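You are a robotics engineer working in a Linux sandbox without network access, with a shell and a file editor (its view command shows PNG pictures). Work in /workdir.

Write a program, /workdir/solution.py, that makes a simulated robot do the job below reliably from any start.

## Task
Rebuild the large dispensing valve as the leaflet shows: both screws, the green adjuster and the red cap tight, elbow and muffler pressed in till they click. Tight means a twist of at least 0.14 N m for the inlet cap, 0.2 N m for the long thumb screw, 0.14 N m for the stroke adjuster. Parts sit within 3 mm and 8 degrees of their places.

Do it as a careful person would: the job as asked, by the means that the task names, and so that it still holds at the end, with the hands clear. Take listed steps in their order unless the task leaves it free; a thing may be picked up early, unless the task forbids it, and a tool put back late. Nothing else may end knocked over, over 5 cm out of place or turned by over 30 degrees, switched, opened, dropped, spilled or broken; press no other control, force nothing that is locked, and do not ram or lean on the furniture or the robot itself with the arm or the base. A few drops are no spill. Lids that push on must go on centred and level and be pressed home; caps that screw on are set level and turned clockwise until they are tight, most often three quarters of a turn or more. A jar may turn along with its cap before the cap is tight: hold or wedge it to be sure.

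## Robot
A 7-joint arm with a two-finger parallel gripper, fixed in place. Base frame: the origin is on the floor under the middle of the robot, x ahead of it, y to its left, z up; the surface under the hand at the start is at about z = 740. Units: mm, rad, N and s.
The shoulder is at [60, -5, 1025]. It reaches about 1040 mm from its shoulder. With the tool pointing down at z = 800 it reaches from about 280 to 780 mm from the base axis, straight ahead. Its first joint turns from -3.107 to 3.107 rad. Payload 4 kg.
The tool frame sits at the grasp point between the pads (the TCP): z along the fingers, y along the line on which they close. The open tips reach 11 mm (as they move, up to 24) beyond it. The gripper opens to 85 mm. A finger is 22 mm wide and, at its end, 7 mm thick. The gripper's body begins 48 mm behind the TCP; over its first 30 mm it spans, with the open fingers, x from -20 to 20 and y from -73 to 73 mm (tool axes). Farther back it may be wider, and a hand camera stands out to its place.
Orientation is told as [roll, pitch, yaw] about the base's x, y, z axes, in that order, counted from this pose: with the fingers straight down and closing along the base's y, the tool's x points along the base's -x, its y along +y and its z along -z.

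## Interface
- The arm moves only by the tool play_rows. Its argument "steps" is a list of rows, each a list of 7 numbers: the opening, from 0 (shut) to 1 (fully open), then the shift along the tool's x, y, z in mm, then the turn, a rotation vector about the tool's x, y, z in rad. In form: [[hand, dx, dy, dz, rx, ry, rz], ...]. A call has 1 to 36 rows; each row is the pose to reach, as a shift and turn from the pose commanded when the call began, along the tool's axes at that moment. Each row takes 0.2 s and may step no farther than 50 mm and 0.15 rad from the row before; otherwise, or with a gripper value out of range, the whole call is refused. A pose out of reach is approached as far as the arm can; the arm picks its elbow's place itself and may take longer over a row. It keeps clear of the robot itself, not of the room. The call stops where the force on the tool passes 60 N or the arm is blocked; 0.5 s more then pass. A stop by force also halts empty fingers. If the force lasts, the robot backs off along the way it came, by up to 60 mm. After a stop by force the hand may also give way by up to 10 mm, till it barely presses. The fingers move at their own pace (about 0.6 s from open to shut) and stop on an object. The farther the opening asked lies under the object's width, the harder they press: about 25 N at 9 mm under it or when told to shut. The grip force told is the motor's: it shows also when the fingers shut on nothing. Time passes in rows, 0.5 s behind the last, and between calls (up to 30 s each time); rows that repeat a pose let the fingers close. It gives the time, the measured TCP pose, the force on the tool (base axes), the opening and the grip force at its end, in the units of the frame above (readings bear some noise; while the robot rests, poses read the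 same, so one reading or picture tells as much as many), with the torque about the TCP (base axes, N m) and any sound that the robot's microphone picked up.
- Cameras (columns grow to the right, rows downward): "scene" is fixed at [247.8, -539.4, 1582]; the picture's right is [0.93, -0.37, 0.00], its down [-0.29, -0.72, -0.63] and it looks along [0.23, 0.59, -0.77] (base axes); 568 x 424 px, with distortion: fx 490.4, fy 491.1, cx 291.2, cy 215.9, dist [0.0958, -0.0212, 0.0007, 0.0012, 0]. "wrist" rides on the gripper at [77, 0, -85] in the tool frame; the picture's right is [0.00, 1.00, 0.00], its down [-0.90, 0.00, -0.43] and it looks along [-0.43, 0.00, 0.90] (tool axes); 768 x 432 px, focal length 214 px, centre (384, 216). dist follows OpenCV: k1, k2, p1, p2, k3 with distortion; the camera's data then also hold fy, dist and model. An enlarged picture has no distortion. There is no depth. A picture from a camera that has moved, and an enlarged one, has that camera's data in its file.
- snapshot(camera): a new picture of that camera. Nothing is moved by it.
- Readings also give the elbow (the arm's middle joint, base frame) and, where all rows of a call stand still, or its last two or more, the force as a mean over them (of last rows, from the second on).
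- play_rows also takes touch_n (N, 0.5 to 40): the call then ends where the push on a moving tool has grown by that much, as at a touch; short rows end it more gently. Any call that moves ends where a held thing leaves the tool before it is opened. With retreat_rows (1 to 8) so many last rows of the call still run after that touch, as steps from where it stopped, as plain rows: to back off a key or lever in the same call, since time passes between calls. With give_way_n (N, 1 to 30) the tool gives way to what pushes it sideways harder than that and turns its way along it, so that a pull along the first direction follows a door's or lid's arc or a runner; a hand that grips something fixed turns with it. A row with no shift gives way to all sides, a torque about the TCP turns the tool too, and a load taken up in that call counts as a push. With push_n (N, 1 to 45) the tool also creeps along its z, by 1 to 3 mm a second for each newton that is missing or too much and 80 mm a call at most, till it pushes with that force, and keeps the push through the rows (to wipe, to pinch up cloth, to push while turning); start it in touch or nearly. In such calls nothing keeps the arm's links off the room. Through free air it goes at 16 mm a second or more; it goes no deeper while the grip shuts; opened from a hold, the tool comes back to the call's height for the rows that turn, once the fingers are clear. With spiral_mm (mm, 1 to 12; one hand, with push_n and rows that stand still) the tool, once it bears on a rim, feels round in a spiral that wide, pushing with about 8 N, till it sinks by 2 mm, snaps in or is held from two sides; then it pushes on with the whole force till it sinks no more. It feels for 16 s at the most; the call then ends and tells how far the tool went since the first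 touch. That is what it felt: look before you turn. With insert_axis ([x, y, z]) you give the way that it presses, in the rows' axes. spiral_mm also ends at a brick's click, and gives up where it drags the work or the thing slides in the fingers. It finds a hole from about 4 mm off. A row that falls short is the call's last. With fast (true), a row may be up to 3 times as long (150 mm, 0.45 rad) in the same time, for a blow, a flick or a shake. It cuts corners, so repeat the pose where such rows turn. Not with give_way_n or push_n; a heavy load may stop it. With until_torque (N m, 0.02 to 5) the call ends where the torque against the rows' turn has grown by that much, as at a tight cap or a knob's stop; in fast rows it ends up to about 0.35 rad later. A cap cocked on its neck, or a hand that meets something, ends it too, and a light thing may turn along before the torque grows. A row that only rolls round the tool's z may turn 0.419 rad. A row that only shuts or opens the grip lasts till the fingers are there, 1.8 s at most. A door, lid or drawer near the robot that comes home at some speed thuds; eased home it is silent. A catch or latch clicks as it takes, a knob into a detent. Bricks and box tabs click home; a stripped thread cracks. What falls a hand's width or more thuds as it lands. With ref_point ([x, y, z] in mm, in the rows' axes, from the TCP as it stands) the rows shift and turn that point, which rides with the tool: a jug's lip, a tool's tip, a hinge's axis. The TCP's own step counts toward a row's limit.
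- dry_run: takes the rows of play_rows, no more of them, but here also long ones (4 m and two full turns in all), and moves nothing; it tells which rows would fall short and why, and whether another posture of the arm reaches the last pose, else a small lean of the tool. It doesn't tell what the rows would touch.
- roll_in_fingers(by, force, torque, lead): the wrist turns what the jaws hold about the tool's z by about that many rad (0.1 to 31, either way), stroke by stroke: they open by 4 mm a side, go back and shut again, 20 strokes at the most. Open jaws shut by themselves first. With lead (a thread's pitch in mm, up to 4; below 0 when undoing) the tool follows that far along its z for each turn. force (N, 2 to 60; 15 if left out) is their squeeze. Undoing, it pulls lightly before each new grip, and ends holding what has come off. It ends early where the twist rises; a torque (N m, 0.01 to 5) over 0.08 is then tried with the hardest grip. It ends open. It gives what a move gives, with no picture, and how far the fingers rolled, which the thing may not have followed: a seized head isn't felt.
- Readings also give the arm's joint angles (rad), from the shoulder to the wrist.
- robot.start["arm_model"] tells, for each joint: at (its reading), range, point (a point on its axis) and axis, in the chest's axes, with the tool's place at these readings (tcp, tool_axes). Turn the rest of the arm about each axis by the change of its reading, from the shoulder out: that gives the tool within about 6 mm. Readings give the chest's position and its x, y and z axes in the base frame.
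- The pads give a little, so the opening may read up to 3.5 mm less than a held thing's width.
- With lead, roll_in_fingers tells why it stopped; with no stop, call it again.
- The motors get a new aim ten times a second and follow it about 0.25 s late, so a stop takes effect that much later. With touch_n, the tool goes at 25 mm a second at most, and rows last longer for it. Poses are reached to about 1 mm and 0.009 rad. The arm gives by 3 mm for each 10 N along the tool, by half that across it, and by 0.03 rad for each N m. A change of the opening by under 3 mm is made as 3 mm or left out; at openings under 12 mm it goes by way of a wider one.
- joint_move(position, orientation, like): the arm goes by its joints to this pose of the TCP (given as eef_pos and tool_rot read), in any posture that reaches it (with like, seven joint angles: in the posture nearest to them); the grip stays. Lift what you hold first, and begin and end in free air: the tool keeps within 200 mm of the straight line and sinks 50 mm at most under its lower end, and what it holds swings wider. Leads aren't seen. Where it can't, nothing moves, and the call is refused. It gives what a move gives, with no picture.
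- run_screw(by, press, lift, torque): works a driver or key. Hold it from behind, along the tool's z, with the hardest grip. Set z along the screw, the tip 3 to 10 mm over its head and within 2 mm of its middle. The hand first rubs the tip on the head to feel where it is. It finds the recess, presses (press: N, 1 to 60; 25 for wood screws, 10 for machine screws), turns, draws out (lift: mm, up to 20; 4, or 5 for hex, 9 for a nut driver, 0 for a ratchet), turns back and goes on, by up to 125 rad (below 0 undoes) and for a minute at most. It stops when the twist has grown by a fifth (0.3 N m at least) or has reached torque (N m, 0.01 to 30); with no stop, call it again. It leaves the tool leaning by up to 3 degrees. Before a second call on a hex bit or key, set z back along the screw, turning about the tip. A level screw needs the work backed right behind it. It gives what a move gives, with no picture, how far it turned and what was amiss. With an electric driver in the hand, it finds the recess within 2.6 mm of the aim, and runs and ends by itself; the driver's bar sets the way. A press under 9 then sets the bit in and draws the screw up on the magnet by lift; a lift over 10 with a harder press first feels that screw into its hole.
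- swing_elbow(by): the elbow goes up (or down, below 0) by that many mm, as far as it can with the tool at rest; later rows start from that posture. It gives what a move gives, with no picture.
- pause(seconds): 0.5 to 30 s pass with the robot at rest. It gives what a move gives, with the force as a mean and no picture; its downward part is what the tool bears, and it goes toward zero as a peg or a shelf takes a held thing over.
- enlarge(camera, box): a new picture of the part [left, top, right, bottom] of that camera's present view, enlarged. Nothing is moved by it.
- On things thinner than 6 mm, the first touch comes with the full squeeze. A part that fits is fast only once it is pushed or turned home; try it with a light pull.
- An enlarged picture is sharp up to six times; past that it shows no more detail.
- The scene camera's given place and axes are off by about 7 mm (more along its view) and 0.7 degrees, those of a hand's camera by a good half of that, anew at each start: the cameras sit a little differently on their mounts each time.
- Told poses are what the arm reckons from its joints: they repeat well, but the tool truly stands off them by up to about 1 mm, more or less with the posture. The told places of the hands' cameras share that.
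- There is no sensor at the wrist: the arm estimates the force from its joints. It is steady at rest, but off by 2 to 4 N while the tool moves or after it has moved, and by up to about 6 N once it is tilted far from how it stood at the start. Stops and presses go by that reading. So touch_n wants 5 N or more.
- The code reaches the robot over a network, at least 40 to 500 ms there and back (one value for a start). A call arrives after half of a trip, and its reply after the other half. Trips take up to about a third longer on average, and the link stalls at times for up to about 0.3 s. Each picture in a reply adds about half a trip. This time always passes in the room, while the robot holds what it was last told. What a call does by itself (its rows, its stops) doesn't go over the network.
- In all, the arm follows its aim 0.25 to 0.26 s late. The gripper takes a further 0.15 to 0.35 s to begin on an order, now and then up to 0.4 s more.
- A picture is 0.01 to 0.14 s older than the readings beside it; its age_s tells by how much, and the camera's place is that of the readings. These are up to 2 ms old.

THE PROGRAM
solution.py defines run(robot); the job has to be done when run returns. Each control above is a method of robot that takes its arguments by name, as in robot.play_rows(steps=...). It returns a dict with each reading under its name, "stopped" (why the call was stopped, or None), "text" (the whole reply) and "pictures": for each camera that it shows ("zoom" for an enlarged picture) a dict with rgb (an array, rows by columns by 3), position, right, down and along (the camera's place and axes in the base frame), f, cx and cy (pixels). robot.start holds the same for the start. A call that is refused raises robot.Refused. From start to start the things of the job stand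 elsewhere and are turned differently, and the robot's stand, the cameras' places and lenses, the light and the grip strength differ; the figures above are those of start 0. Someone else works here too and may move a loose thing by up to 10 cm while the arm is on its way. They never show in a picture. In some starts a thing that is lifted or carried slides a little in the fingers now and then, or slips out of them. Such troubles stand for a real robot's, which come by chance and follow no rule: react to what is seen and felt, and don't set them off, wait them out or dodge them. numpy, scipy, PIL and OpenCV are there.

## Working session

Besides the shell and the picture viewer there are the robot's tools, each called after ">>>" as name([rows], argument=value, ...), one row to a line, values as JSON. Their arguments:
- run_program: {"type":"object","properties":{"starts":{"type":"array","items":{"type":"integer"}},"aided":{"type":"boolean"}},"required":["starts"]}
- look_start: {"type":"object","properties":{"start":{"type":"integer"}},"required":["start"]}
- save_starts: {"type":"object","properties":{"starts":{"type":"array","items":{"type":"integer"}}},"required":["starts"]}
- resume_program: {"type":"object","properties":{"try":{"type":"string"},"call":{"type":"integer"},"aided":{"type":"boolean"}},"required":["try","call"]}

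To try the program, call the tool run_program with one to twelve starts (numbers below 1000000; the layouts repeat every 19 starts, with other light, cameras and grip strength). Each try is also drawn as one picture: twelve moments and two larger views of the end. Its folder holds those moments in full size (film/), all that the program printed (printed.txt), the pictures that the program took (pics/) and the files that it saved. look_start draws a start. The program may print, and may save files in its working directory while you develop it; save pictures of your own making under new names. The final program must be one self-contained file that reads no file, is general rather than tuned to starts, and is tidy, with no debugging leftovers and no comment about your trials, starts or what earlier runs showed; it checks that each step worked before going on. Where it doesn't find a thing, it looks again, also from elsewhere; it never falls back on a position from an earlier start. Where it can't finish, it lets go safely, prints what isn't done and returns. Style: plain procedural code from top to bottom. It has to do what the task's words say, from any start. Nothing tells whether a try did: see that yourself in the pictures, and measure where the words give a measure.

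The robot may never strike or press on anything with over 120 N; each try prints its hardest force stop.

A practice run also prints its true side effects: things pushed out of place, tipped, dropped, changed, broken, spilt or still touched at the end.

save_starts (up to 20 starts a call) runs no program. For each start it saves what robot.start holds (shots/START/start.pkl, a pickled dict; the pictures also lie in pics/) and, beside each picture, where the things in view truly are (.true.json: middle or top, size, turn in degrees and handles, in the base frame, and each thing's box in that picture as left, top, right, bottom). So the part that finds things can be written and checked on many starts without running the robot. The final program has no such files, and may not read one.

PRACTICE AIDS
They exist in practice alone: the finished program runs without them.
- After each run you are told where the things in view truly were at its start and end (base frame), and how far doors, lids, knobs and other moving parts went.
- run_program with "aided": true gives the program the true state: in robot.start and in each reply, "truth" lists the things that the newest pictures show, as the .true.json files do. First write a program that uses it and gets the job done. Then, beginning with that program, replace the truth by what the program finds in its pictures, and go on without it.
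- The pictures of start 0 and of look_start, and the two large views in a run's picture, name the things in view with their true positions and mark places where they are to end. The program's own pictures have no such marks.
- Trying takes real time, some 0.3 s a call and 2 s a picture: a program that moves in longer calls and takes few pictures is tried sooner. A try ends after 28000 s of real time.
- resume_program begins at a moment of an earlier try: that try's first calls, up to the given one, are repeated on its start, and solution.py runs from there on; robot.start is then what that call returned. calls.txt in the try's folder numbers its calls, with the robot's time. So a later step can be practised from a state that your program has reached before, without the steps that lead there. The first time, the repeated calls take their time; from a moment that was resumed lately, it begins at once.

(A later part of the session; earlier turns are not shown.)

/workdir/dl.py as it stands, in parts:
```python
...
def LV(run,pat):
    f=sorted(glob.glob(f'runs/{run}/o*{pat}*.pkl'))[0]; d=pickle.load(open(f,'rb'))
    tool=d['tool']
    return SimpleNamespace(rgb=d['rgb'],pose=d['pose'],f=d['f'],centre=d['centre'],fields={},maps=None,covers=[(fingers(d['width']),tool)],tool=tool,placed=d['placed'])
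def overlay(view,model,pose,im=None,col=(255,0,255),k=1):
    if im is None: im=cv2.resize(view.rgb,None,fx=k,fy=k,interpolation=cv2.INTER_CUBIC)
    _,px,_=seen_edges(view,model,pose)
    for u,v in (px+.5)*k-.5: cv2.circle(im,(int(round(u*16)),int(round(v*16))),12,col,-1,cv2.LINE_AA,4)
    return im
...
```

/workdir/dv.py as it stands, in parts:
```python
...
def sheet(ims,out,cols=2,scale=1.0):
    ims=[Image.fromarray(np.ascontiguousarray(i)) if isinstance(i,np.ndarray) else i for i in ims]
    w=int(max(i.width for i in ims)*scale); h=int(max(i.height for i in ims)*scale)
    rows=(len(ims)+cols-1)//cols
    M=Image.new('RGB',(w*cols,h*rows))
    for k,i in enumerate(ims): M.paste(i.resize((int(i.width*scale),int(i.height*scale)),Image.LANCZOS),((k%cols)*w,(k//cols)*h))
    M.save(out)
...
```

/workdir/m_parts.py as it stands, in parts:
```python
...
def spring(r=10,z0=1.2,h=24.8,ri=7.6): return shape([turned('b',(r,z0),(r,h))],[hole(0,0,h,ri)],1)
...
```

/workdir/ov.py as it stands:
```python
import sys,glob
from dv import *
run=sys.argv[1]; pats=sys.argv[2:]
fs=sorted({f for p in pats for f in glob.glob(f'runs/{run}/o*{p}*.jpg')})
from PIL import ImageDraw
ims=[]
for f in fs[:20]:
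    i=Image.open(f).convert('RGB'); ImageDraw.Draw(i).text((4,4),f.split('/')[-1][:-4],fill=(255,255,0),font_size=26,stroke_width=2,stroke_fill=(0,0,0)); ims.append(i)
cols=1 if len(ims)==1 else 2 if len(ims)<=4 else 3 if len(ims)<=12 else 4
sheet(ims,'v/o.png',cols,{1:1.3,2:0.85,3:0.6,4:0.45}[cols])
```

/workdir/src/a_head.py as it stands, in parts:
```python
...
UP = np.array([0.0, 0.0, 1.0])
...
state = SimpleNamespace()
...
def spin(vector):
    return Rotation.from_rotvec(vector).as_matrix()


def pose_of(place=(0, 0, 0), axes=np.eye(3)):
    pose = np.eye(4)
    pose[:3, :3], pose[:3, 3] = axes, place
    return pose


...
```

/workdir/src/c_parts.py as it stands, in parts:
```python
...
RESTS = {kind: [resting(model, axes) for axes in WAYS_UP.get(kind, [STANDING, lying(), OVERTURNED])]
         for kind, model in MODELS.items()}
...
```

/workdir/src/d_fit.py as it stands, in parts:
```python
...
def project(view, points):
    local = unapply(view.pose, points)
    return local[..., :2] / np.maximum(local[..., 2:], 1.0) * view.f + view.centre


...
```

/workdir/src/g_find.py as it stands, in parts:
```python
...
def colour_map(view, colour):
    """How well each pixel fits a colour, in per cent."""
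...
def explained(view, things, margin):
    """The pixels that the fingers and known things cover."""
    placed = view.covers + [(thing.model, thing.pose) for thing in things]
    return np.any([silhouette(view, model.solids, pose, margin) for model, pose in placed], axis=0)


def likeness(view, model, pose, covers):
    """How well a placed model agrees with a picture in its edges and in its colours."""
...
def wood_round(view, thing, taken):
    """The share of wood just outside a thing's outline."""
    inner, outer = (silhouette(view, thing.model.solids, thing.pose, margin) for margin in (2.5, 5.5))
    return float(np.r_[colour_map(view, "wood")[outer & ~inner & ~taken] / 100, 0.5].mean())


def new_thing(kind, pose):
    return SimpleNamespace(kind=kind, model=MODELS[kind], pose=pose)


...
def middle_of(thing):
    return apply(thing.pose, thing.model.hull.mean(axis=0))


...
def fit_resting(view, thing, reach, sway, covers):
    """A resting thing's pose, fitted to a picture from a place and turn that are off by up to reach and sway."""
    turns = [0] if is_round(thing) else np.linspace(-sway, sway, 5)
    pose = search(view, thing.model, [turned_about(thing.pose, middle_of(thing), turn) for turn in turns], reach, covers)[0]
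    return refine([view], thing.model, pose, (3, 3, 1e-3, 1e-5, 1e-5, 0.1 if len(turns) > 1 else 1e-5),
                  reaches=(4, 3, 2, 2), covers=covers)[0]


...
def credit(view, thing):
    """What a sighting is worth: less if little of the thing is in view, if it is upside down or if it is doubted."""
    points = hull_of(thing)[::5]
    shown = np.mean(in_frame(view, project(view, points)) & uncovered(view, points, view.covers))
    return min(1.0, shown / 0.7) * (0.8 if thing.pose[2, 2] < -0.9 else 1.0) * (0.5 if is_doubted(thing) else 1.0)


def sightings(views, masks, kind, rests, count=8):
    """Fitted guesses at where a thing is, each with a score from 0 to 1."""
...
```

```bash
cd /workdir; ls runs | tail -16; for s in 77 85 86 87 89 91 93; do echo "== $s"; grep -n "LOST\|NO PLAN\|SLID\|PECK\|SPIRAL\|FELT\|STOPPED\|found again" runs/028_start$s/log.txt | cut -c1-170 | head -24; done
```

```text
026_start75
027_start76
027_start78
027_start80
027_start81
027_start82
027_start83
027_start84
028_start77
028_start85
028_start86
028_start87
028_start88
028_start89
028_start91
028_start93
== 77
79:[ 443] LOST plate 34.00 stopped in row 3: the held thing left the tool; the commanded pose is now the measured one None
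152:[ 659] LOST spring 9.20 stopped in row 19: the held thing left the tool; the commanded pose is now the measured one thud
== 85
202:[1329] LOST elbow 15.30 None None
203:[1335] found again elbow <[738.48, 33.23, 746.5] [-1.0991, 1.3666, -1.3666]> 0.43
219:[1384] SPIRAL stopped in row 3: it sank and bears again, or is held from two sides; the commanded pose is now the measured one 0]]
221:[1384] FELT short 0.62 off [-1.37, -2.19] [-0.7, -0.3, 3.5]
234:[1438] found again elbow <[605.34, -131.26, 746.5] [1.4262, 0.7804, 0.7804]> 0.39
235:[1438] NO PLAN elbow
238:[1451] NO PLAN elbow
241:[1462] NO PLAN elbow
244:[1474] NO PLAN elbow
247:[1487] NO PLAN elbow
250:[1498] NO PLAN elbow
253:[1511] NO PLAN elbow
256:[1522] NO PLAN elbow
259:[1533] NO PLAN elbow
262:[1545] NO PLAN elbow
265:[1556] NO PLAN elbow
268:[1568] NO PLAN elbow
== 86
87:[ 480] found again cylinder <[363.59, -244.49, 740.0] [-0.0, -0.0, -2.4365]> 0.56
129:[ 565] LOST piston 4.50 stopped in row 19: the held thing left the tool; the commanded pose is now the measured one thud
131:[ 577] found again piston <[428.43, -107.93, 754.6] [2.0456, 0.3354, -2.0456]> 0.29
245:[1284] LOST adjuster 17.90 stopped in row 6: the held thing left the tool; the commanded pose is now the measured one thud
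247:[1296] found again adjuster <[383.91, 272.54, 744.66] [-0.0147, 1.3257, 0.0188]> 0.47
257:[1327] PECK 3 0 [0.04, 0.82, 0.5] [-0.6, -3.0, 0.5]
258:[1332] PECK -3 0 [0.24, -0.08, 0.6] [0.5, 0.5, -0.1]
259:[1337] PECK 0 2 [-0.86, -0.18, 0.9] [3.9, 1.3, 0.7]
260:[1341] PECK 0 -2 [0.44, -0.38, 0.8] [0.1, -0.6, 0.4]
261:[1346] PECK 6.50 0 [0.24, 6.62, 1.3] [0.6, 1.7, -1.3]
262:[1352] PECK -6.50 0 [0.54, -3.88, 1.8] [-0.9, 4.9, 2.5]
263:[1356] PECK 10 0 [-0.26, 7.12, 6.1] [0.9, 1.3, -0.7]
264:[1362] PECK -10 0 [0.14, -10.98, -0.3] [2.0, -1.1, 1.4]
265:[1362] FELT short 2.53 off [0.14, -10.98] [2.0, -1.1, 1.4]
== 87
76:[ 412] found again plate <[405.41, -85.88, 740.0] [-0.0, 0.0, -1.9767]> 0.57
86:[ 455] SPIRAL None 0.0, 1.0]]
87:[ 455] FELT short 5.17 off [0.62, 0.02] [-1.2, -0.6, 7.3]
177:[ 705] LOST first screw 14.80 stopped in row 5: the held thing left the tool; the commanded pose is now the measured one None
251:[1432] found again elbow <[517.31, -37.65, 746.5] [1.4292, 0.7723, 0.7723]> 0.42
252:[1432] NO PLAN elbow
255:[1445] NO PLAN elbow
258:[1457] NO PLAN elbow
261:[1470] NO PLAN elbow
264:[1482] NO PLAN elbow
267:[1495] NO PLAN elbow
270:[1507] NO PLAN elbow
273:[1519] NO PLAN elbow
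276:[1532] NO PLAN elbow
279:[1544] NO PLAN elbow
282:[1556] NO PLAN elbow
285:[1568] NO PLAN elbow
== 89
14:[ 162] LOST strainer 5.00 None None
15:[ 166] found again strainer <[522.3, 312.45, 740.0] [0.0, -0.0, 0.0]> 0.28
192:[ 930] LOST second screw 14.40 stopped in row 9: the held thing left the tool; the commanded pose is now the measured one thud
194:[ 936] found again second screw <[695.05, -70.15, 742.85] [1.2015, 1.1053, -1.3135]> 0.28
195:[ 936] NO PLAN second screw
198:[ 945] NO PLAN second screw
201:[ 952] NO PLAN second screw
204:[ 959] NO PLAN second screw
207:[ 966] NO PLAN second screw
210:[ 973] NO PLAN second screw
213:[ 980] NO PLAN second screw
216:[ 987] NO PLAN second screw
219:[ 993] NO PLAN second screw
222:[1001] NO PLAN second screw
225:[1008] NO PLAN second screw
== 91
61:[ 350] LOST seat 11.20 stopped in row 6: the held thing left the tool; the commanded pose is now the measured one thud
63:[ 356] found again seat <[507.36, -161.64, 740.0] [-0.0, -0.0, 0.0]> 0.58
237:[1142] LOST second screw 14.80 stopped in row 5: the held thing left the tool; the commanded pose is now the measured one None
290:[1676] LOST elbow 2.70 stopped in row 5: the held thing left the tool; the commanded pose is now the measured one None
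292:[1683] found again elbow <[447.79, -15.39, 746.5] [-0.4247, -1.9894, 1.9894]> 0.38
312:[1699] LOST elbow 15.60 stopped in row 9: the held thing left the tool; the commanded pose is now the measured one thud
== 93
73:[ 396] LOST plate 33.50 stopped in row 3: the held thing left the tool; the commanded pose is now the measured one None
96:[ 450] SPIRAL stopped in row 3: it sank and bears again, or is held from two sides; the commanded pose is now the measured one 0]]
98:[ 450] FELT short 0.02 off [-0.43, -0.29] [-1.1, 0.4, -2.2]
228:[1370] found again elbow <[514.75, -17.26, 746.5] [-1.1658, 1.2745, -1.2745]> 0.40
247:[1434] found again elbow <[554.55, -61.06, 746.5] [0.5345, -1.9139, -1.9139]> 0.41
263:[1481] SPIRAL stopped in row 3: it sank and bears again, or is held from two sides; the commanded pose is now the measured one 0]]
265:[1481] FELT short 0.21 off [-1.87, -3.5] [-1.4, -0.1, 1.2]
278:[1529] found again elbow <[630.64, 41.53, 746.5] [1.0355, -1.4469, -1.4469]> 0.43
```

```bash
cd /workdir; grep -h " roll " runs/028_start93/log.txt runs/028_start86/log.txt | cut -c1-220
```

```text
[ 262] roll cap None 17.28 6 [-0.38, -1.39, -4.7] None
[ 286] roll cap the twist at the wrist rose to the torque asked for 1.24 3 [-0.28, -1.29, -4.9] None
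[ 299] roll cap the twist at the wrist rose to the torque asked for 0.02 2 [-0.28, -0.99, -4.6] None
[ 761] roll first screw None 17.45 6 [0.31, -0.59, -2.21] None
[ 821] roll first screw None 12.57 5 [0.61, -0.29, -3.81] None
[ 874] roll first screw the twist at the wrist rose to the torque asked for 7.85 5 [-0.19, -0.59, -4.61] None
[ 886] roll first screw the twist at the wrist rose to the torque asked for 0.02 2 [-0.29, -0.49, -4.61] None
[ 998] roll second screw None 17.63 6 [-0.44, 0.0, -1.91] None
[1057] roll second screw None 12.57 5 [-0.54, -0.2, -3.81] None
[1109] roll second screw the twist at the wrist rose to the torque asked for 7.85 5 [-0.34, -0.4, -4.61] None
[1122] roll second screw the twist at the wrist rose to the torque asked for 0.00 2 [-0.34, -0.4, -4.71] None
[1234] roll adjuster None 17.45 6 [-0.96, -0.19, -2.59] None
[1286] roll adjuster the twist at the wrist rose to the torque asked for 7.42 5 [-0.36, -0.39, -3.19] None
[1298] roll adjuster the twist at the wrist rose to the torque asked for 0.02 2 [-0.56, -0.29, -2.99] None
[ 295] roll cap None 17.63 6 [0.38, -0.41, -0.97] None
[ 319] roll cap the twist at the wrist rose to the torque asked for 1.20 3 [0.08, -0.11, -0.77] None
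[ 331] roll cap the twist at the wrist rose to the torque asked for 0.02 2 [0.18, -0.11, -0.47] None
[ 876] roll first screw None 17.63 6 [-0.25, 0.69, -0.28] None
[ 950] roll first screw None 15.71 6 [0.15, 0.39, -0.58] None
[ 989] roll first screw the twist at the wrist rose to the torque asked for 4.71 4 [-0.25, 1.29, -1.48] None
[1002] roll first screw the twist at the wrist rose to the torque asked for 0.04 2 [-0.45, 1.69, -1.38] None
[1118] roll second screw None 17.80 6 [0.3, 0.39, 0.92] None
[1190] roll second screw None 15.71 6 [-0.5, 0.79, 1.72] None
[1229] roll second screw the twist at the wrist rose to the torque asked for 4.26 4 [-0.2, 0.79, 1.82] None
[1242] roll second screw the twist at the wrist rose to the torque asked for 0.04 2 [-0.1, 0.39, 2.02] None
[1535] roll adjuster the grip shut on nothing 0.00 0 [4.42, -0.41, 14.35] None
[1537] roll adjuster the jaws are shut, and hold nothing 0.00 0 [4.32, -0.51, 14.45] None
[1539] roll adjuster the jaws are shut, and hold nothing 0.00 0 [4.32, -0.51, 14.45] None
[1542] roll adjuster the jaws are shut, and hold nothing 0.00 0 [4.32, -0.51, 14.35] None
[1544] roll adjuster the jaws are shut, and hold nothing 0.00 0 [4.42, -0.51, 14.35] None
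[1546] roll adjuster the jaws are shut, and hold nothing 0.00 0 [4.42, -0.51, 14.35] None
[1549] roll adjuster the jaws are shut, and hold nothing 0.00 0 [4.42, -0.51, 14.35] None
[1556] roll adjuster the grip shut on nothing 0.00 0 [4.62, 0.29, 14.35] None
[1570] roll adjuster the grip shut on nothing 0.02 1 [4.72, -0.11, 14.35] None
[1594] roll adjuster the grip shut on nothing 5.06 2 [5.02, -0.21, 14.25] None
[1597] roll adjuster the jaws are shut, and hold nothing 0.00 0 [5.12, -0.21, 14.25] None
[1599] roll adjuster the jaws are shut, and hold nothing 0.00 0 [5.12, -0.21, 14.25] None
[1601] roll adjuster the jaws are shut, and hold nothing 0.00 0 [5.12, -0.21, 14.25] None
[1604] roll adjuster the jaws are shut, and hold nothing 0.00 0 [5.12, -0.21, 14.25] None
```

```bash
cd /workdir
rm -rf src_bak1 src_bak2; cp -r src src_bak5; ls runs/028_start77 | grep -i spring; sed -n 140,165p runs/028_start77/log.txt | cut -c1-200; cat dv.py; cat ed.py; du -sh runs; df -h . | tail -1
```

```text
o039_refit_spring.jpg
o039_refit_spring.pkl
o040_refit_spring.jpg
o040_refit_spring.pkl
o041_look_for_spring.jpg
o041_look_for_spring.pkl
o042_look_for_spring.jpg
o042_look_for_spring.pkl
o043_look_for_spring.jpg
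o043_look_for_spring.pkl
tool_rot: [0.002, -0.199, -2.02]
contact_force: [0.5, 0.9, 2.4]
ft_torque: [-0.12, 0.11, -0.18]
gripper_width: 9.2
finger_force: 0.0
joint angles: [0.517, 0.555, 0.585, 1.492, -0.12, 1.26, 1.171]
elbow: [258.9, 106.1, 1380.0]
joints allow a turn about the tool's z of: [5.061, -2.967]
chest position: [-0.1, 0.1, 1024.6]
chest axes: [[1.0, 0.0, 0.0], [0.0, 1.0, 0.0], [0.0, 0.0, 1.0]]
heard: thud
stopped in row 19: the held thing left the tool; the commanded pose is now the measured one
[ 659] LOST spring 9.20 stopped in row 19: the held thing left the tool; the commanded pose is now the measured one thud
[ 664] refit spring [0.009] moved [2.01, 0.7, 0.0]
[ 743] screw in rack 0.34 [-0.01, -62.9, 4.0]
[ 743] screw in rack 0.00 [-2.5, 0.16, 4.0]
[ 743] screw in rack 0.32 [0.06, 62.85, 4.0]
[ 743] stock {} missing ['spring']
[ 810] screw in rack 0.33 [-0.16, -62.26, 4.0]
[ 810] screw in rack 0.00 [-3.37, 0.1, 4.0]
[ 810] screw in rack 0.33 [0.01, 62.66, 4.0]
[ 810] stock {'cup': 0.24} missing ['spring']
import pickle, numpy as np
from PIL import Image
def LP(run,n): return pickle.load(open(f'runs/{run}/{n}.pkl','rb'))
def sheet(ims,out,cols=2,scale=1.0):
    ims=[Image.fromarray(np.ascontiguousarray(i)) if isinstance(i,np.ndarray) else i for i in ims]
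    w=int(max(i.width for i in ims)*scale); h=int(max(i.height for i in ims)*scale)
    rows=(len(ims)+cols-1)//cols
    M=Image.new('RGB',(w*cols,h*rows))
    for k,i in enumerate(ims): M.paste(i.resize((int(i.width*scale),int(i.height*scale)),Image.LANCZOS),((k%cols)*w,(k//cols)*h))
    M.save(out)
import cv2, json
SURV={s:f'007_start{s}' for s in (0,1,3,18)}|{s:f'008_start{s}' for s in (2,4,5,9,13,14,15,16)}
def truth(s):
    d={}
    for c in ('scene','wrist'):
        for t in json.load(open(f'shots/{s%19}/pics/000_{c}.true.json'))['things']: d[(t['name'],tuple(t['centre']))]=t
    return list(d.values())
def sub(f, old, new):
    f='src/'+f; s=open(f).read()
    assert s.count(old)==1, (f, s.count(old), old[:60])
    open(f,'w').write(s.replace(old,new))
def between(f, a, b, new):
    f='src/'+f; s=open(f).read()
    i=s.index(a); j=len(s) if b is None else s.index(b,i)
    open(f,'w').write(s[:i]+new+s[j:])
6.6G	runs
/dev/vda        252G  8.1G   74G  10% /
```

```bash
cd /workdir; python3 ov.py 028_start77 refit_spring look_for_spring; python3 - <<'E'
import pickle,glob
for f in sorted(glob.glob('/workdir/runs/028_start77/o04*spring.pkl')):
    d=pickle.load(open(f,'rb')); print(f[-30:], d['pose'][:3,3].round(), d['f'], [ (t['name'],t['centre'],t['tilt'],t['yaw']) for t in (d['truth'] or []) if 'spring' in t['name']])
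E
```

```text
_start77/o040_refit_spring.pkl [526. 239. 962.] 1248.0 [('closing spring', [553.0, -192.0, 750.0], 90, 94.0), ('spring cup', [377.0, 385.0, 745.0], 0, 9.0)]
art77/o041_look_for_spring.pkl [ 589.   26. 1063.] 522.5 [('closing spring', [553.0, -192.0, 750.0], 90, 94.0), ('spring cup', [377.0, 385.0, 745.0], 0, 9.0)]
art77/o042_look_for_spring.pkl [ 529.  -90. 1050.] 537.5 [('closing spring', [553.0, -192.0, 750.0], 90, 94.0), ('spring cup', [377.0, 385.0, 745.0], 0, 9.0)]
art77/o043_look_for_spring.pkl [ 517.  136. 1050.] 534.7 [('closing spring', [553.0, -192.0, 750.0], 90, 94.0), ('spring cup', [377.0, 385.0, 745.0], 0, 9.0)]
```

View /workdir/v/o.png

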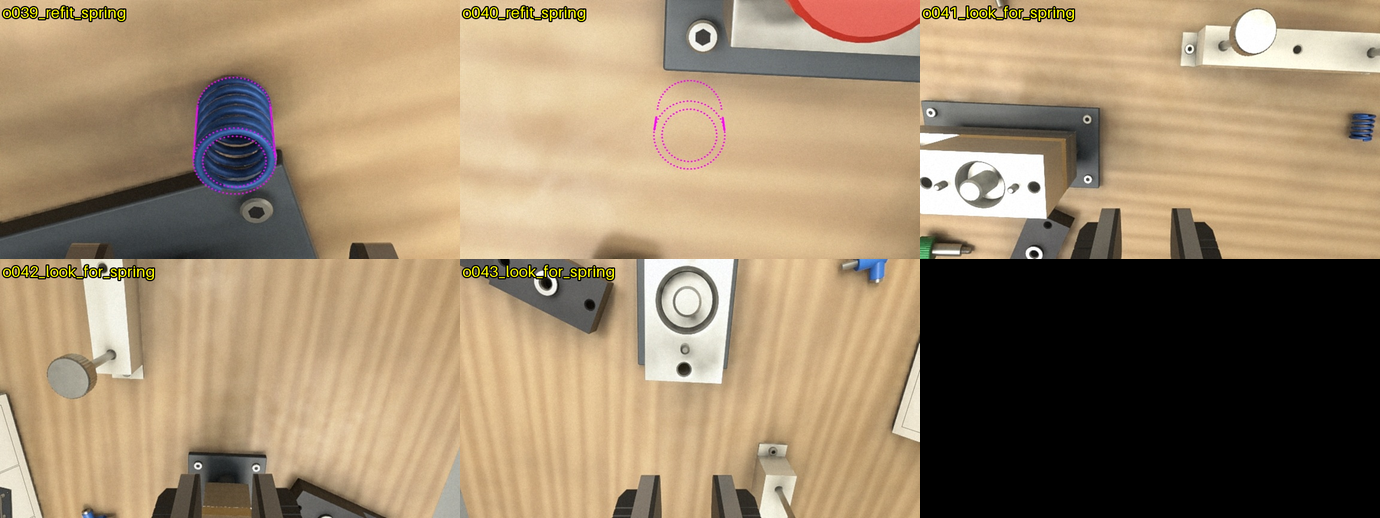

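```bash
cd /workdir; cat > t_tmp.py <<'E'
from dl import *
v=LV('028_start77','041_look_for_spring'); d=pickle.load(open(glob.glob('runs/028_start77/o041*.pkl')[0],'rb'))
state.wood=d['wood']; state.things={k:new_thing(*t) for k,t in d['things'].items()}
pose=pose_of((553,-192,740),spin(np.radians(94)*UP))@RESTS['spring'][1]
t=new_thing('spring',pose); t.pose=fit_resting(v,t,5,0.1,v.covers)
print(t.pose.round(2), likeness(v,t.model,t.pose,v.covers), wood_round(v,t,explained(v,state.things.values(),1)), credit(v,t))
k=8; c=project(v,middle_of(t)); x,y=(c*k).astype(int)
im=overlay(v,t.model,t.pose,k=k); raw=cv2.resize(v.rgb,None,fx=k,fy=k,interpolation=cv2.INTER_CUBIC); cm=cv2.resize(np.dstack([colour_map(v,'blue')*2]*3),None,fx=k,fy=k)
v2=LV('028_start77','039_refit_spring')
sheet([a[y-220:y+220,x-220:x+220] for a in (raw,im,cm)]+[cv2.resize(v2.rgb[110:330,280:500],None,fx=2,fy=2,interpolation=cv2.INTER_CUBIC)],'v/o.png',4,0.8)
for g in sightings([v],[explained(v,state.things.values(),1)],'spring',RESTS['spring']): print(g.score,middle_of(g).round())
E
python3 t_tmp.py
```

```text
[[-0.0000e+00 -1.0000e+00 -7.0000e-02  5.5229e+02]
 [ 0.0000e+00 -7.0000e-02  1.0000e+00 -2.0940e+02]
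 [-1.0000e+00 -0.0000e+00  0.0000e+00  7.4985e+02]
 [ 0.0000e+00  0.0000e+00  0.0000e+00  1.0000e+00]] (0.263432133911774, 0.5255555555555556) 0.7492523364485982 1.0
0.22312644768840767 [ 554. -193.  750.]
0.22269809043426708 [ 554. -193.  750.]
0.09882922741920745 [ 550. -194.  750.]
0.09760721261101936 [ 550. -194.  750.]
0.0759176833848659 [ 551. -190.  752.]
0.06868025514015691 [ 557. -187.  750.]
0.05576610218480147 [ 560. -193.  750.]
0.05252218944768791 [ 551. -190.  750.]
```

View /workdir/v/o.png

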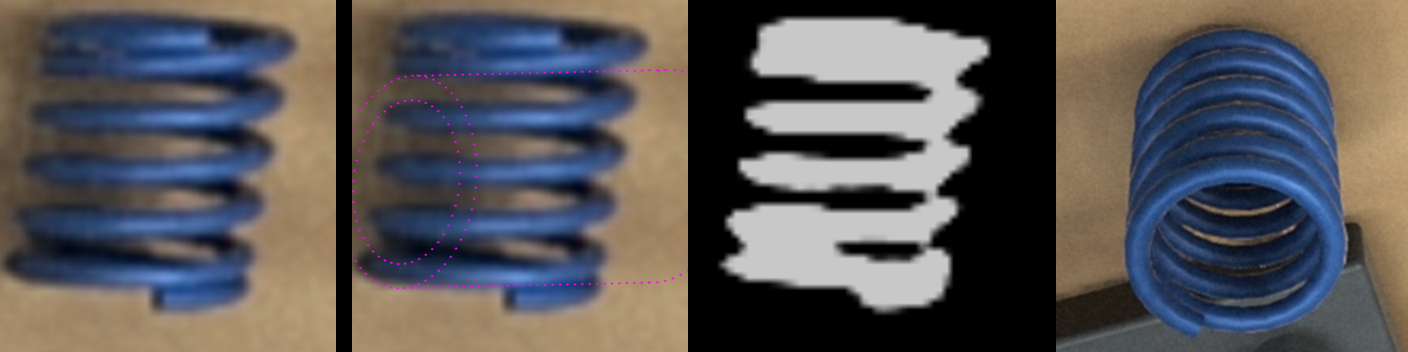

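```bash
cd /workdir; grep -n "^\[" runs/028_start86/log.txt | sed -n '/1284\] LOST/,+32p' | cut -c1-230; echo; grep -n "^\[" runs/028_start91/log.txt | grep -n -A22 "plan buffer" | cut -c1-230 | head -60
```

```text
245:[1284] LOST adjuster 17.90 stopped in row 6: the held thing left the tool; the commanded pose is now the measured one thud
246:[1288] refit adjuster [0.013] moved [1.69, 5.49, -0.0]
247:[1296] found again adjuster <[383.91, 272.54, 744.66] [-0.0147, 1.3257, 0.0188]> 0.47
248:[1296] plan adjuster pick 28.20 -3.12 -0.65 52.20 put cover [518.38, 40.59, 950.12] 1.57 0.68
249:[1301] refit adjuster [0.46] moved [1.5, -0.05, -0.0]
250:[1301]    truth adjuster [-2.62, 0.72, 0.04] tilt 76 yaw -113.00
251:[1308] closed adjuster -0.70 off [-0.26, 0.12, 0.59] [0.3, 0.9, 2.2]
252:[1309] lifted [-1.0, 0.0, 0.5]
253:[1316] grip adjuster [0.45, 0.44] [0.02, -0.77, 0.04, 0.0] [0.03, -0.8, 0.04, 0.01] 
254:[1316]    truth adjuster [0.26, 0.18, -2.57] tilt 0 yaw 119.00
255:[1320] host 0.64 [0.24, 0.38, 0.0] aim error [0.54, 0.12, 0.13]
256:[1322] lowered adjuster short 2.83 off [-0.163, 0.018] [0.1, 0.1, -0.6] None
257:[1327] PECK 3 0 [0.04, 0.82, 0.5] [-0.6, -3.0, 0.5]
258:[1332] PECK -3 0 [0.24, -0.08, 0.6] [0.5, 0.5, -0.1]
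259:[1337] PECK 0 2 [-0.86, -0.18, 0.9] [3.9, 1.3, 0.7]
260:[1341] PECK 0 -2 [0.44, -0.38, 0.8] [0.1, -0.6, 0.4]
261:[1346] PECK 6.50 0 [0.24, 6.62, 1.3] [0.6, 1.7, -1.3]
262:[1352] PECK -6.50 0 [0.54, -3.88, 1.8] [-0.9, 4.9, 2.5]
263:[1356] PECK 10 0 [-0.26, 7.12, 6.1] [0.9, 1.3, -0.7]
264:[1362] PECK -10 0 [0.14, -10.98, -0.3] [2.0, -1.1, 1.4]
265:[1362] FELT short 2.53 off [0.14, -10.98] [2.0, -1.1, 1.4]
266:[1368] check adjuster e 0.10 c 0.13 off [-0.24, 0.73, 10.04] 0.00
267:[1374] check adjuster e 0.01 c 0.53 off [-0.5, 0.18, 4.3] -0.00
268:[1379] check adjuster e 0.23 c 0.69 off [-0.02, 0.7, 11.88] 0.00
269:[1454] screw in rack 0.00 [-4.34, -64.64, 4.0]
270:[1454] screw in rack 0.00 [-4.37, -0.02, 4.0]
271:[1454] screw in rack 0.00 [10.36, 73.32, 4.0]
272:[1454] stock {'strainer': 0.23, 'piston': 0.29} missing ['adjuster']
273:[1518] screw in rack 0.00 [-4.33, -69.68, 4.0]
274:[1518] screw in rack 0.00 [-3.37, 0.12, 4.0]
275:[1518] screw in rack 0.00 [-2.63, 63.71, 4.0]
276:[1518] stock {'strainer': 0.23, 'piston': 0.29} missing ['adjuster']
277:[1535] roll adjuster the grip shut on nothing 0.00 0 [4.42, -0.41, 14.35] None

117:130:[ 533] plan buffer ring pick 28 -2.20 0.00 44 put cylinder [617.72, 80.36, 896.44] 1.57 -0.00
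118-131:[ 542] refit buffer ring [0.64] moved [-1.12, 0.49, 0.0]
119-132:[ 542]    truth buffer ring [0.28, -0.43, -0.0] tilt 0 yaw -44.00
120-133:[ 546] closed buffer ring 0.10 off [0.18, 0.27, -0.3] [-0.3, -0.1, -0.7]
121-134:[ 547] lifted [-0.6, 1.7, -2.9]
122-135:[ 550] grip buffer ring [0.42, 0.51] [-0.3, -1.48, 1.1, -0.0] [-0.29, -1.7, 1.26, -0.05] 
123-136:[ 550]    truth buffer ring [1.23, 0.9, 2.06] tilt 0 yaw -10.00
124-137:[ 553] host 0.52 [-0.33, 0.39, 0.0] aim error [0.33, 0.23, -0.44]
125-138:[ 554] lowered buffer ring short -0.56 off [-0.172, 0.128] [1.5, 0.5, -2.0] None
126-139:[ 564] check buffer ring e 0.22 c 0.77 off [0.22, 0.42, 11.8] -0.00
127-140:[ 568] check buffer ring e 0.13 c 0.85 off [0.7, -0.03, 11.88] -0.00
128-141:[ 573] check buffer ring e 0.14 c 0.97 off [-0.03, -0.01, 11.84] -0.00
129-142:[ 640] screw in rack 0.31 [0.21, -62.94, 4.0]
130-143:[ 640] screw in rack 0.08 [3.38, 0.97, 4.0]
131-144:[ 640] screw in rack 0.36 [-0.05, 62.9, 4.0]
132-145:[ 640] stock {} missing ['buffer ring', 'elbow']
133-146:[ 660] travel cut None (44.343820733758456, 0.004218836440892277) [-1.43, -1.31, -0.65, 1.86, -1.0, 2.04, 0.33] <[261.55, 307.18, 1035.0] [3.086, -0.2319, 0.4106]> time_s: 659.5
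134-159:[ 668] unwound [-0.03, 0.07, -0.03, 1.61, 0.0, 1.46, -0.0] <[400.1, 0.8, 1100.2] [3.1396, -0.0006, -0.0016]> None
135-160:[ 716] screw in rack 0.32 [0.13, -62.93, 4.0]
136-161:[ 716] screw in rack 0.07 [3.61, 1.18, 4.0]
137-162:[ 716] screw in rack 0.35 [-0.02, 62.93, 4.0]
138-163:[ 716] stock {} missing ['buffer ring']
139-164:[ 716] checkpoint 8
```

```bash
cd /workdir; grep -h "lowered" runs/02[5678]_start*/log.txt | sed 's/\[ *[0-9]*\] lowered //' | python3 -c "
import sys,re,collections
d=collections.defaultdict(list)
for l in sys.stdin:
    m=re.match(r'(.*) short (\S+)',l); d[m[1]].append(float(m[2]))
for k,v in d.items(): print(k,len(v),' '.join('%.1f'%x for x in sorted(v)))
"; grep -h "plan " runs/02[78]_start*/log.txt | grep -E "adjuster|piston|elbow|muffler" | cut -c8-150 | sort | head -70
```

```text
strainer 21 -0.7 -0.5 -0.5 -0.5 -0.4 -0.3 -0.2 -0.2 -0.2 -0.2 -0.1 -0.1 -0.0 -0.0 0.0 0.1 0.2 0.3 0.3 0.4 0.4
cap 21 -0.3 -0.2 -0.1 -0.0 0.0 0.1 0.2 0.2 0.2 0.2 0.3 0.3 0.3 0.3 0.3 0.4 0.4 0.4 0.5 0.7 0.8
seat 21 -0.7 -0.6 -0.6 -0.5 -0.5 -0.4 -0.4 -0.2 -0.2 -0.2 -0.1 -0.1 0.0 0.1 0.1 0.1 0.2 0.3 0.4 0.4 0.6
lantern ring 21 -0.7 -0.7 -0.7 -0.6 -0.6 -0.5 -0.3 -0.3 -0.2 -0.2 -0.2 -0.1 0.0 0.1 0.1 0.1 0.2 0.4 0.5 0.5 0.6
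packing 21 -0.6 -0.4 -0.4 -0.3 -0.3 -0.2 -0.1 -0.1 -0.0 -0.0 -0.0 0.0 0.0 0.1 0.1 0.2 0.3 0.3 0.4 0.5 0.5
plate 22 -0.1 -0.0 0.0 0.1 0.1 0.1 0.1 0.2 0.3 0.3 0.3 0.3 0.4 0.4 0.4 0.4 0.4 0.4 0.5 0.6 0.7 5.6
cylinder 21 -0.1 -0.0 0.0 0.0 0.1 0.2 0.2 0.2 0.3 0.3 0.3 0.3 0.4 0.4 0.4 0.5 0.5 0.5 0.6 0.7 6.8
buffer ring 21 -0.6 -0.6 -0.3 -0.3 -0.3 -0.3 -0.3 -0.2 -0.2 -0.1 -0.1 0.1 0.2 0.2 0.2 0.2 0.3 0.5 0.5 0.6 0.7
piston 21 -0.8 -0.6 -0.6 -0.4 -0.3 -0.3 -0.2 -0.1 -0.1 -0.1 -0.0 0.1 0.1 0.1 0.1 0.2 0.2 0.2 0.4 0.4 0.8
spring 20 -0.9 -0.7 -0.7 -0.6 -0.5 -0.5 -0.4 -0.3 -0.3 -0.2 -0.2 -0.1 -0.1 -0.1 -0.1 -0.1 -0.0 0.1 0.2 18.5
cup 20 -0.4 -0.3 -0.1 -0.1 -0.0 0.0 0.1 0.1 0.2 0.3 0.3 0.4 0.4 1.0 1.3 1.4 1.6 1.6 2.5 3.0
cover 19 -0.2 -0.1 -0.1 0.1 0.2 0.2 0.2 0.2 0.2 0.3 0.3 0.3 0.3 0.4 0.4 0.5 0.5 0.6 3.7
first screw 19 -0.8 -0.8 -0.7 -0.7 -0.5 -0.5 -0.5 -0.4 -0.2 -0.1 0.0 0.0 0.0 0.0 0.1 0.1 0.2 0.3 0.4
second screw 18 -2.6 -0.6 -0.5 -0.4 -0.4 -0.3 -0.3 -0.3 -0.2 -0.2 -0.2 -0.1 0.0 0.1 0.2 0.3 0.3 85.5
adjuster 18 -0.1 0.0 0.2 0.4 0.5 0.5 0.5 0.7 0.8 1.0 1.0 1.3 1.4 1.4 1.4 1.7 2.8 6.8
elbow 24 -2.0 -1.3 -0.8 -0.6 -0.6 -0.5 -0.5 -0.5 -0.3 0.1 0.1 0.2 0.2 0.3 0.4 0.4 0.5 0.5 0.6 0.7 10.1 12.2 13.6 13.7
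muffler 12 -0.9 -0.7 -0.3 -0.2 0.3 0.3 0.3 0.4 0.7 0.7 0.9 1.7
plan adjuster pick 14.10 -1.15 -0.20 38.10 put None [425.71, 318.72, 768.18] -1.65 -0.20
plan adjuster pick 14.10 -2.49 0.00 38.10 put None [465.7, 262.22, 768.48] -2.57 0.00
plan adjuster pick 14.10 -2.78 0.00 38.10 put None [361.74, 366.05, 768.48] -2.26 -0.00
plan adjuster pick 28.20 -0.72 -0.65 52.20 put cover [518.36, -9.12, 950.22] 1.57 0.68
plan adjuster pick 28.20 -0.85 0.35 52.20 put cover [618.09, 115.01, 946.23] 1.57 -0.98
plan adjuster pick 28.20 -1.64 -0.65 52.20 put cover [617.91, -57.75, 950.09] 1.57 0.68
plan adjuster pick 28.20 -1.65 0.50 52.20 put cover [517.79, -33.69, 948.47] 1.57 -0.83
plan adjuster pick 28.20 -1.68 0.50 52.20 put cover [517.98, -33.28, 948.4] 1.57 -0.83
plan adjuster pick 28.20 -2.06 0.80 52.20 put cover [468.46, 70.64, 951.79] 1.57 -0.53
plan adjuster pick 28.20 -2.26 -0.50 52.20 put cover [517.85, 43.52, 948.37] 1.57 0.83
plan adjuster pick 28.20 -2.30 -0.65 52.20 put cover [617.72, 91.55, 950.29] 1.57 0.68
plan adjuster pick 28.20 -2.42 -0.50 52.20 put cover [518.16, 143.64, 948.53] 1.57 0.83
plan adjuster pick 28.20 -2.57 -0.35 52.20 put cover [518.38, 44.22, 946.19] -4.71 0.98
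plan adjuster pick 28.20 -2.66 -0.35 52.20 put cover [518.32, -5.01, 946.32] 1.57 0.98
plan adjuster pick 28.20 -2.83 -0.35 52.20 put cover [518.09, -4.98, 946.32] 1.57 0.98
plan adjuster pick 28.20 -3.12 -0.65 52.20 put cover [518.38, 40.59, 950.12] 1.57 0.68
plan adjuster pick 28.20 -3.29 0.00 52.20 put None [500.26, 227.9, 773.45] -2.66 0.00
plan elbow pick 13 -1.83 0.00 37 put None [386.72, 340.43, 766.49] -2.35 0.00
plan elbow pick 13 -1.92 0.00 37 put None [481.64, 227.57, 766.49] -3.45 0.00
plan elbow pick 13 -2.66 0.00 37 put None [356.72, 369.7, 766.49] -2.26 0.00
plan elbow pick 13 0.96 -0.65 37 put None [532.02, -140.84, 768.16] -4.19 -0.65
plan elbow pick 25.40 -0.24 -0.65 49.40 put tall rack [623.87, -167.27, 809.96] 1.57 0.92
plan elbow pick 25.40 -0.31 -0.65 49.40 put cover [524.49, -111.64, 923.13] -1.57 0.92
plan elbow pick 25.40 -0.31 0.80 49.40 put cover [524.53, -109.98, 926.19] -4.71 -0.77
plan elbow pick 25.40 -1.57 0.00 49.40 put cover [474.5, 9.6, 932.3] 1.57 0.00
plan elbow pick 25.40 -1.57 0.00 49.40 put cover [524.52, 60.51, 932.38] -4.71 0.00
plan elbow pick 25.40 -1.57 0.00 49.40 put cover [624.38, -138.91, 932.11] -4.71 0.00
plan elbow pick 25.40 -2.04 -0.65 49.40 put cover [524.24, -111.12, 923.16] -1.57 0.92
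plan elbow pick 25.40 -2.26 -0.65 49.40 put cover [524.18, -60.94, 923.11] -1.57 0.92
plan elbow pick 25.40 -2.35 -0.65 49.40 put cover [524.57, 39.18, 923.27] -1.57 0.92
plan elbow pick 25.40 -2.44 0.00 49.40 put None [376.49, 325.36, 766.07] -3.11 0.00
plan elbow pick 25.40 -2.82 0.00 49.40 put None [474.04, 223.48, 766.07] -3.45 -0.00
plan elbow pick 25.40 -2.83 -0.65 49.40 put tall rack [712.66, -215.96, 809.96] 1.57 0.92
plan elbow pick 25.40 -2.93 0.00 49.40 put None [458.82, 252.71, 766.07] -3.38 -0.00
plan elbow pick 25.40 -3.34 0.35 49.40 put None [523.1, 147.58, 768.38] -2.83 0.35
plan elbow pick 25.40 -3.36 0.20 49.40 put None [524.79, 148.12, 767.78] -2.83 0.20
plan elbow pick 25.40 -4.18 0.80 41.40 put cover [624.12, 39.64, 926.11] 1.57 -0.77
plan elbow pick 25.40 0.08 0.80 49.40 put tall rack [561.56, -171.09, 812.99] 1.57 -0.77
plan elbow pick 25.40 1.15 -0.65 49.40 put cover [624.05, -10.95, 923.2] -1.57 0.92
plan elbow pick 25.40 1.19 0.65 49.40 put cover [524.57, 39.18, 923.27] -4.71 -0.92
plan elbow pick 25.40 1.19 0.65 49.40 put tall rack [611.94, -120.65, 809.96] 1.57 -0.92
plan elbow pick 25.40 1.26 -0.65 49.40 put cover [524.32, -111.45, 923.14] -1.57 0.92
plan elbow pick 25.40 1.41 0.80 49.40 put cover [524.01, -110.71, 926.24] -4.71 -0.77
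plan elbow pick 25.40 1.57 0.00 49.40 put cover [524.51, -90.31, 932.24] 1.57 -0.00
plan elbow pick 37 -1.71 -0.50 61 put None [496.08, 216.48, 767.51] -3.45 -0.50
plan elbow pick 37 -2.60 0.20 61 put None [489.81, -171.92, 766.78] -3.52 0.20
plan elbow pick 37 1.48 -0.50 61 put None [484.28, -169.71, 767.51] -3.52 -0.50
plan muffler pick 17.10 -0.31 0.80 41.10 put cover [518.29, -138.37, 931.72] 1.57 -0.77
plan muffler pick 17.10 -0.32 -0.65 41.10 put cover [504.67, -133.92, 929.01] -2.36 0.92
plan muffler pick 17.10 -0.94 0.80 41.10 put cover [518.13, -138.19, 931.73] 1.57 -0.77
plan muffler pick 17.10 -1.18 -0.65 41.10 put cover [504.72, -133.43, 929.05] -2.36 0.92
plan muffler pick 17.10 -1.42 0.65 27.10 put cover [517.81, -139.8, 929.1] -4.71 -0.92
plan muffler pick 17.10 -1.81 0.00 33.10 put None [449.08, 302.05, 767.28] -2.48 0.00
plan muffler pick 17.10 -2.48 -0.65 41.10 put cover [604.29, 16.2, 928.96] -2.36 0.92
plan muffler pick 17.10 -2.80 0.00 41.10 put None [366.1, 358.55, 767.28] -1.47 -0.00
plan muffler pick 17.10 -3.90 0.00 41.10 put None [495.96, 216.52, 767.28] -3.45 0.00
plan muffler pick 17.10 -4.35 0.65 41.10 put cover [518.33, -139.07, 929.05] 1.57 -0.92
plan muffler pick 17.10 -4.62 -0.65 41.10 put cover [454.61, -34.0, 929.07] -2.36 0.92
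plan muffler pick 17.10 0.87 -0.65 41.10 put cover [504.41, -133.41, 929.05] -2.36 0.92
plan piston pick 14 -0.98 -0.65 38 put cylinder [518.16, 145.21, 896.18] 1.57 0.92
plan piston pick 14 -1.17 -0.65 38 put cylinder [518.34, 144.81, 896.0] -4.71 0.92
plan piston pick 14 -1.27 -0.65 38 put cylinder [518.36, -5.59, 896.04] 1.57 0.92
plan piston pick 14 -1.39 -0.65 38 put cylinder [517.79, -5.83, 896.13] 1.57 0.92
plan piston pick 14 -1.39 -0.65 38 put cylinder [518.32, -5.1, 896.07] -4.71 0.92
plan piston pick 14 -1.57 0.65 38 put cylinder [518.38, 14.69, 895.94] 1.57 -0.92
plan piston pick 14 -1.94 -0.65 38 put cylinder [607.69, 140.22, 895.99] -3.93 0.92
plan piston pick 14 -1.97 0.65 38 put cylinder [468.46, 64.9, 896.1] 1.57 -0.92
plan piston pick 14 -2.01 0.65 38 put cylinder [468.46, 64.9, 896.1] -4.71 -0.92
plan piston pick 14 -2.04 -0.65 38 put cylinder [617.72, 95.08, 896.12] 1.57 0.92
plan piston pick 14 -2.60 0.00 38 put None [344.08, 236.12, 773.09] -4.12 -0.00
```

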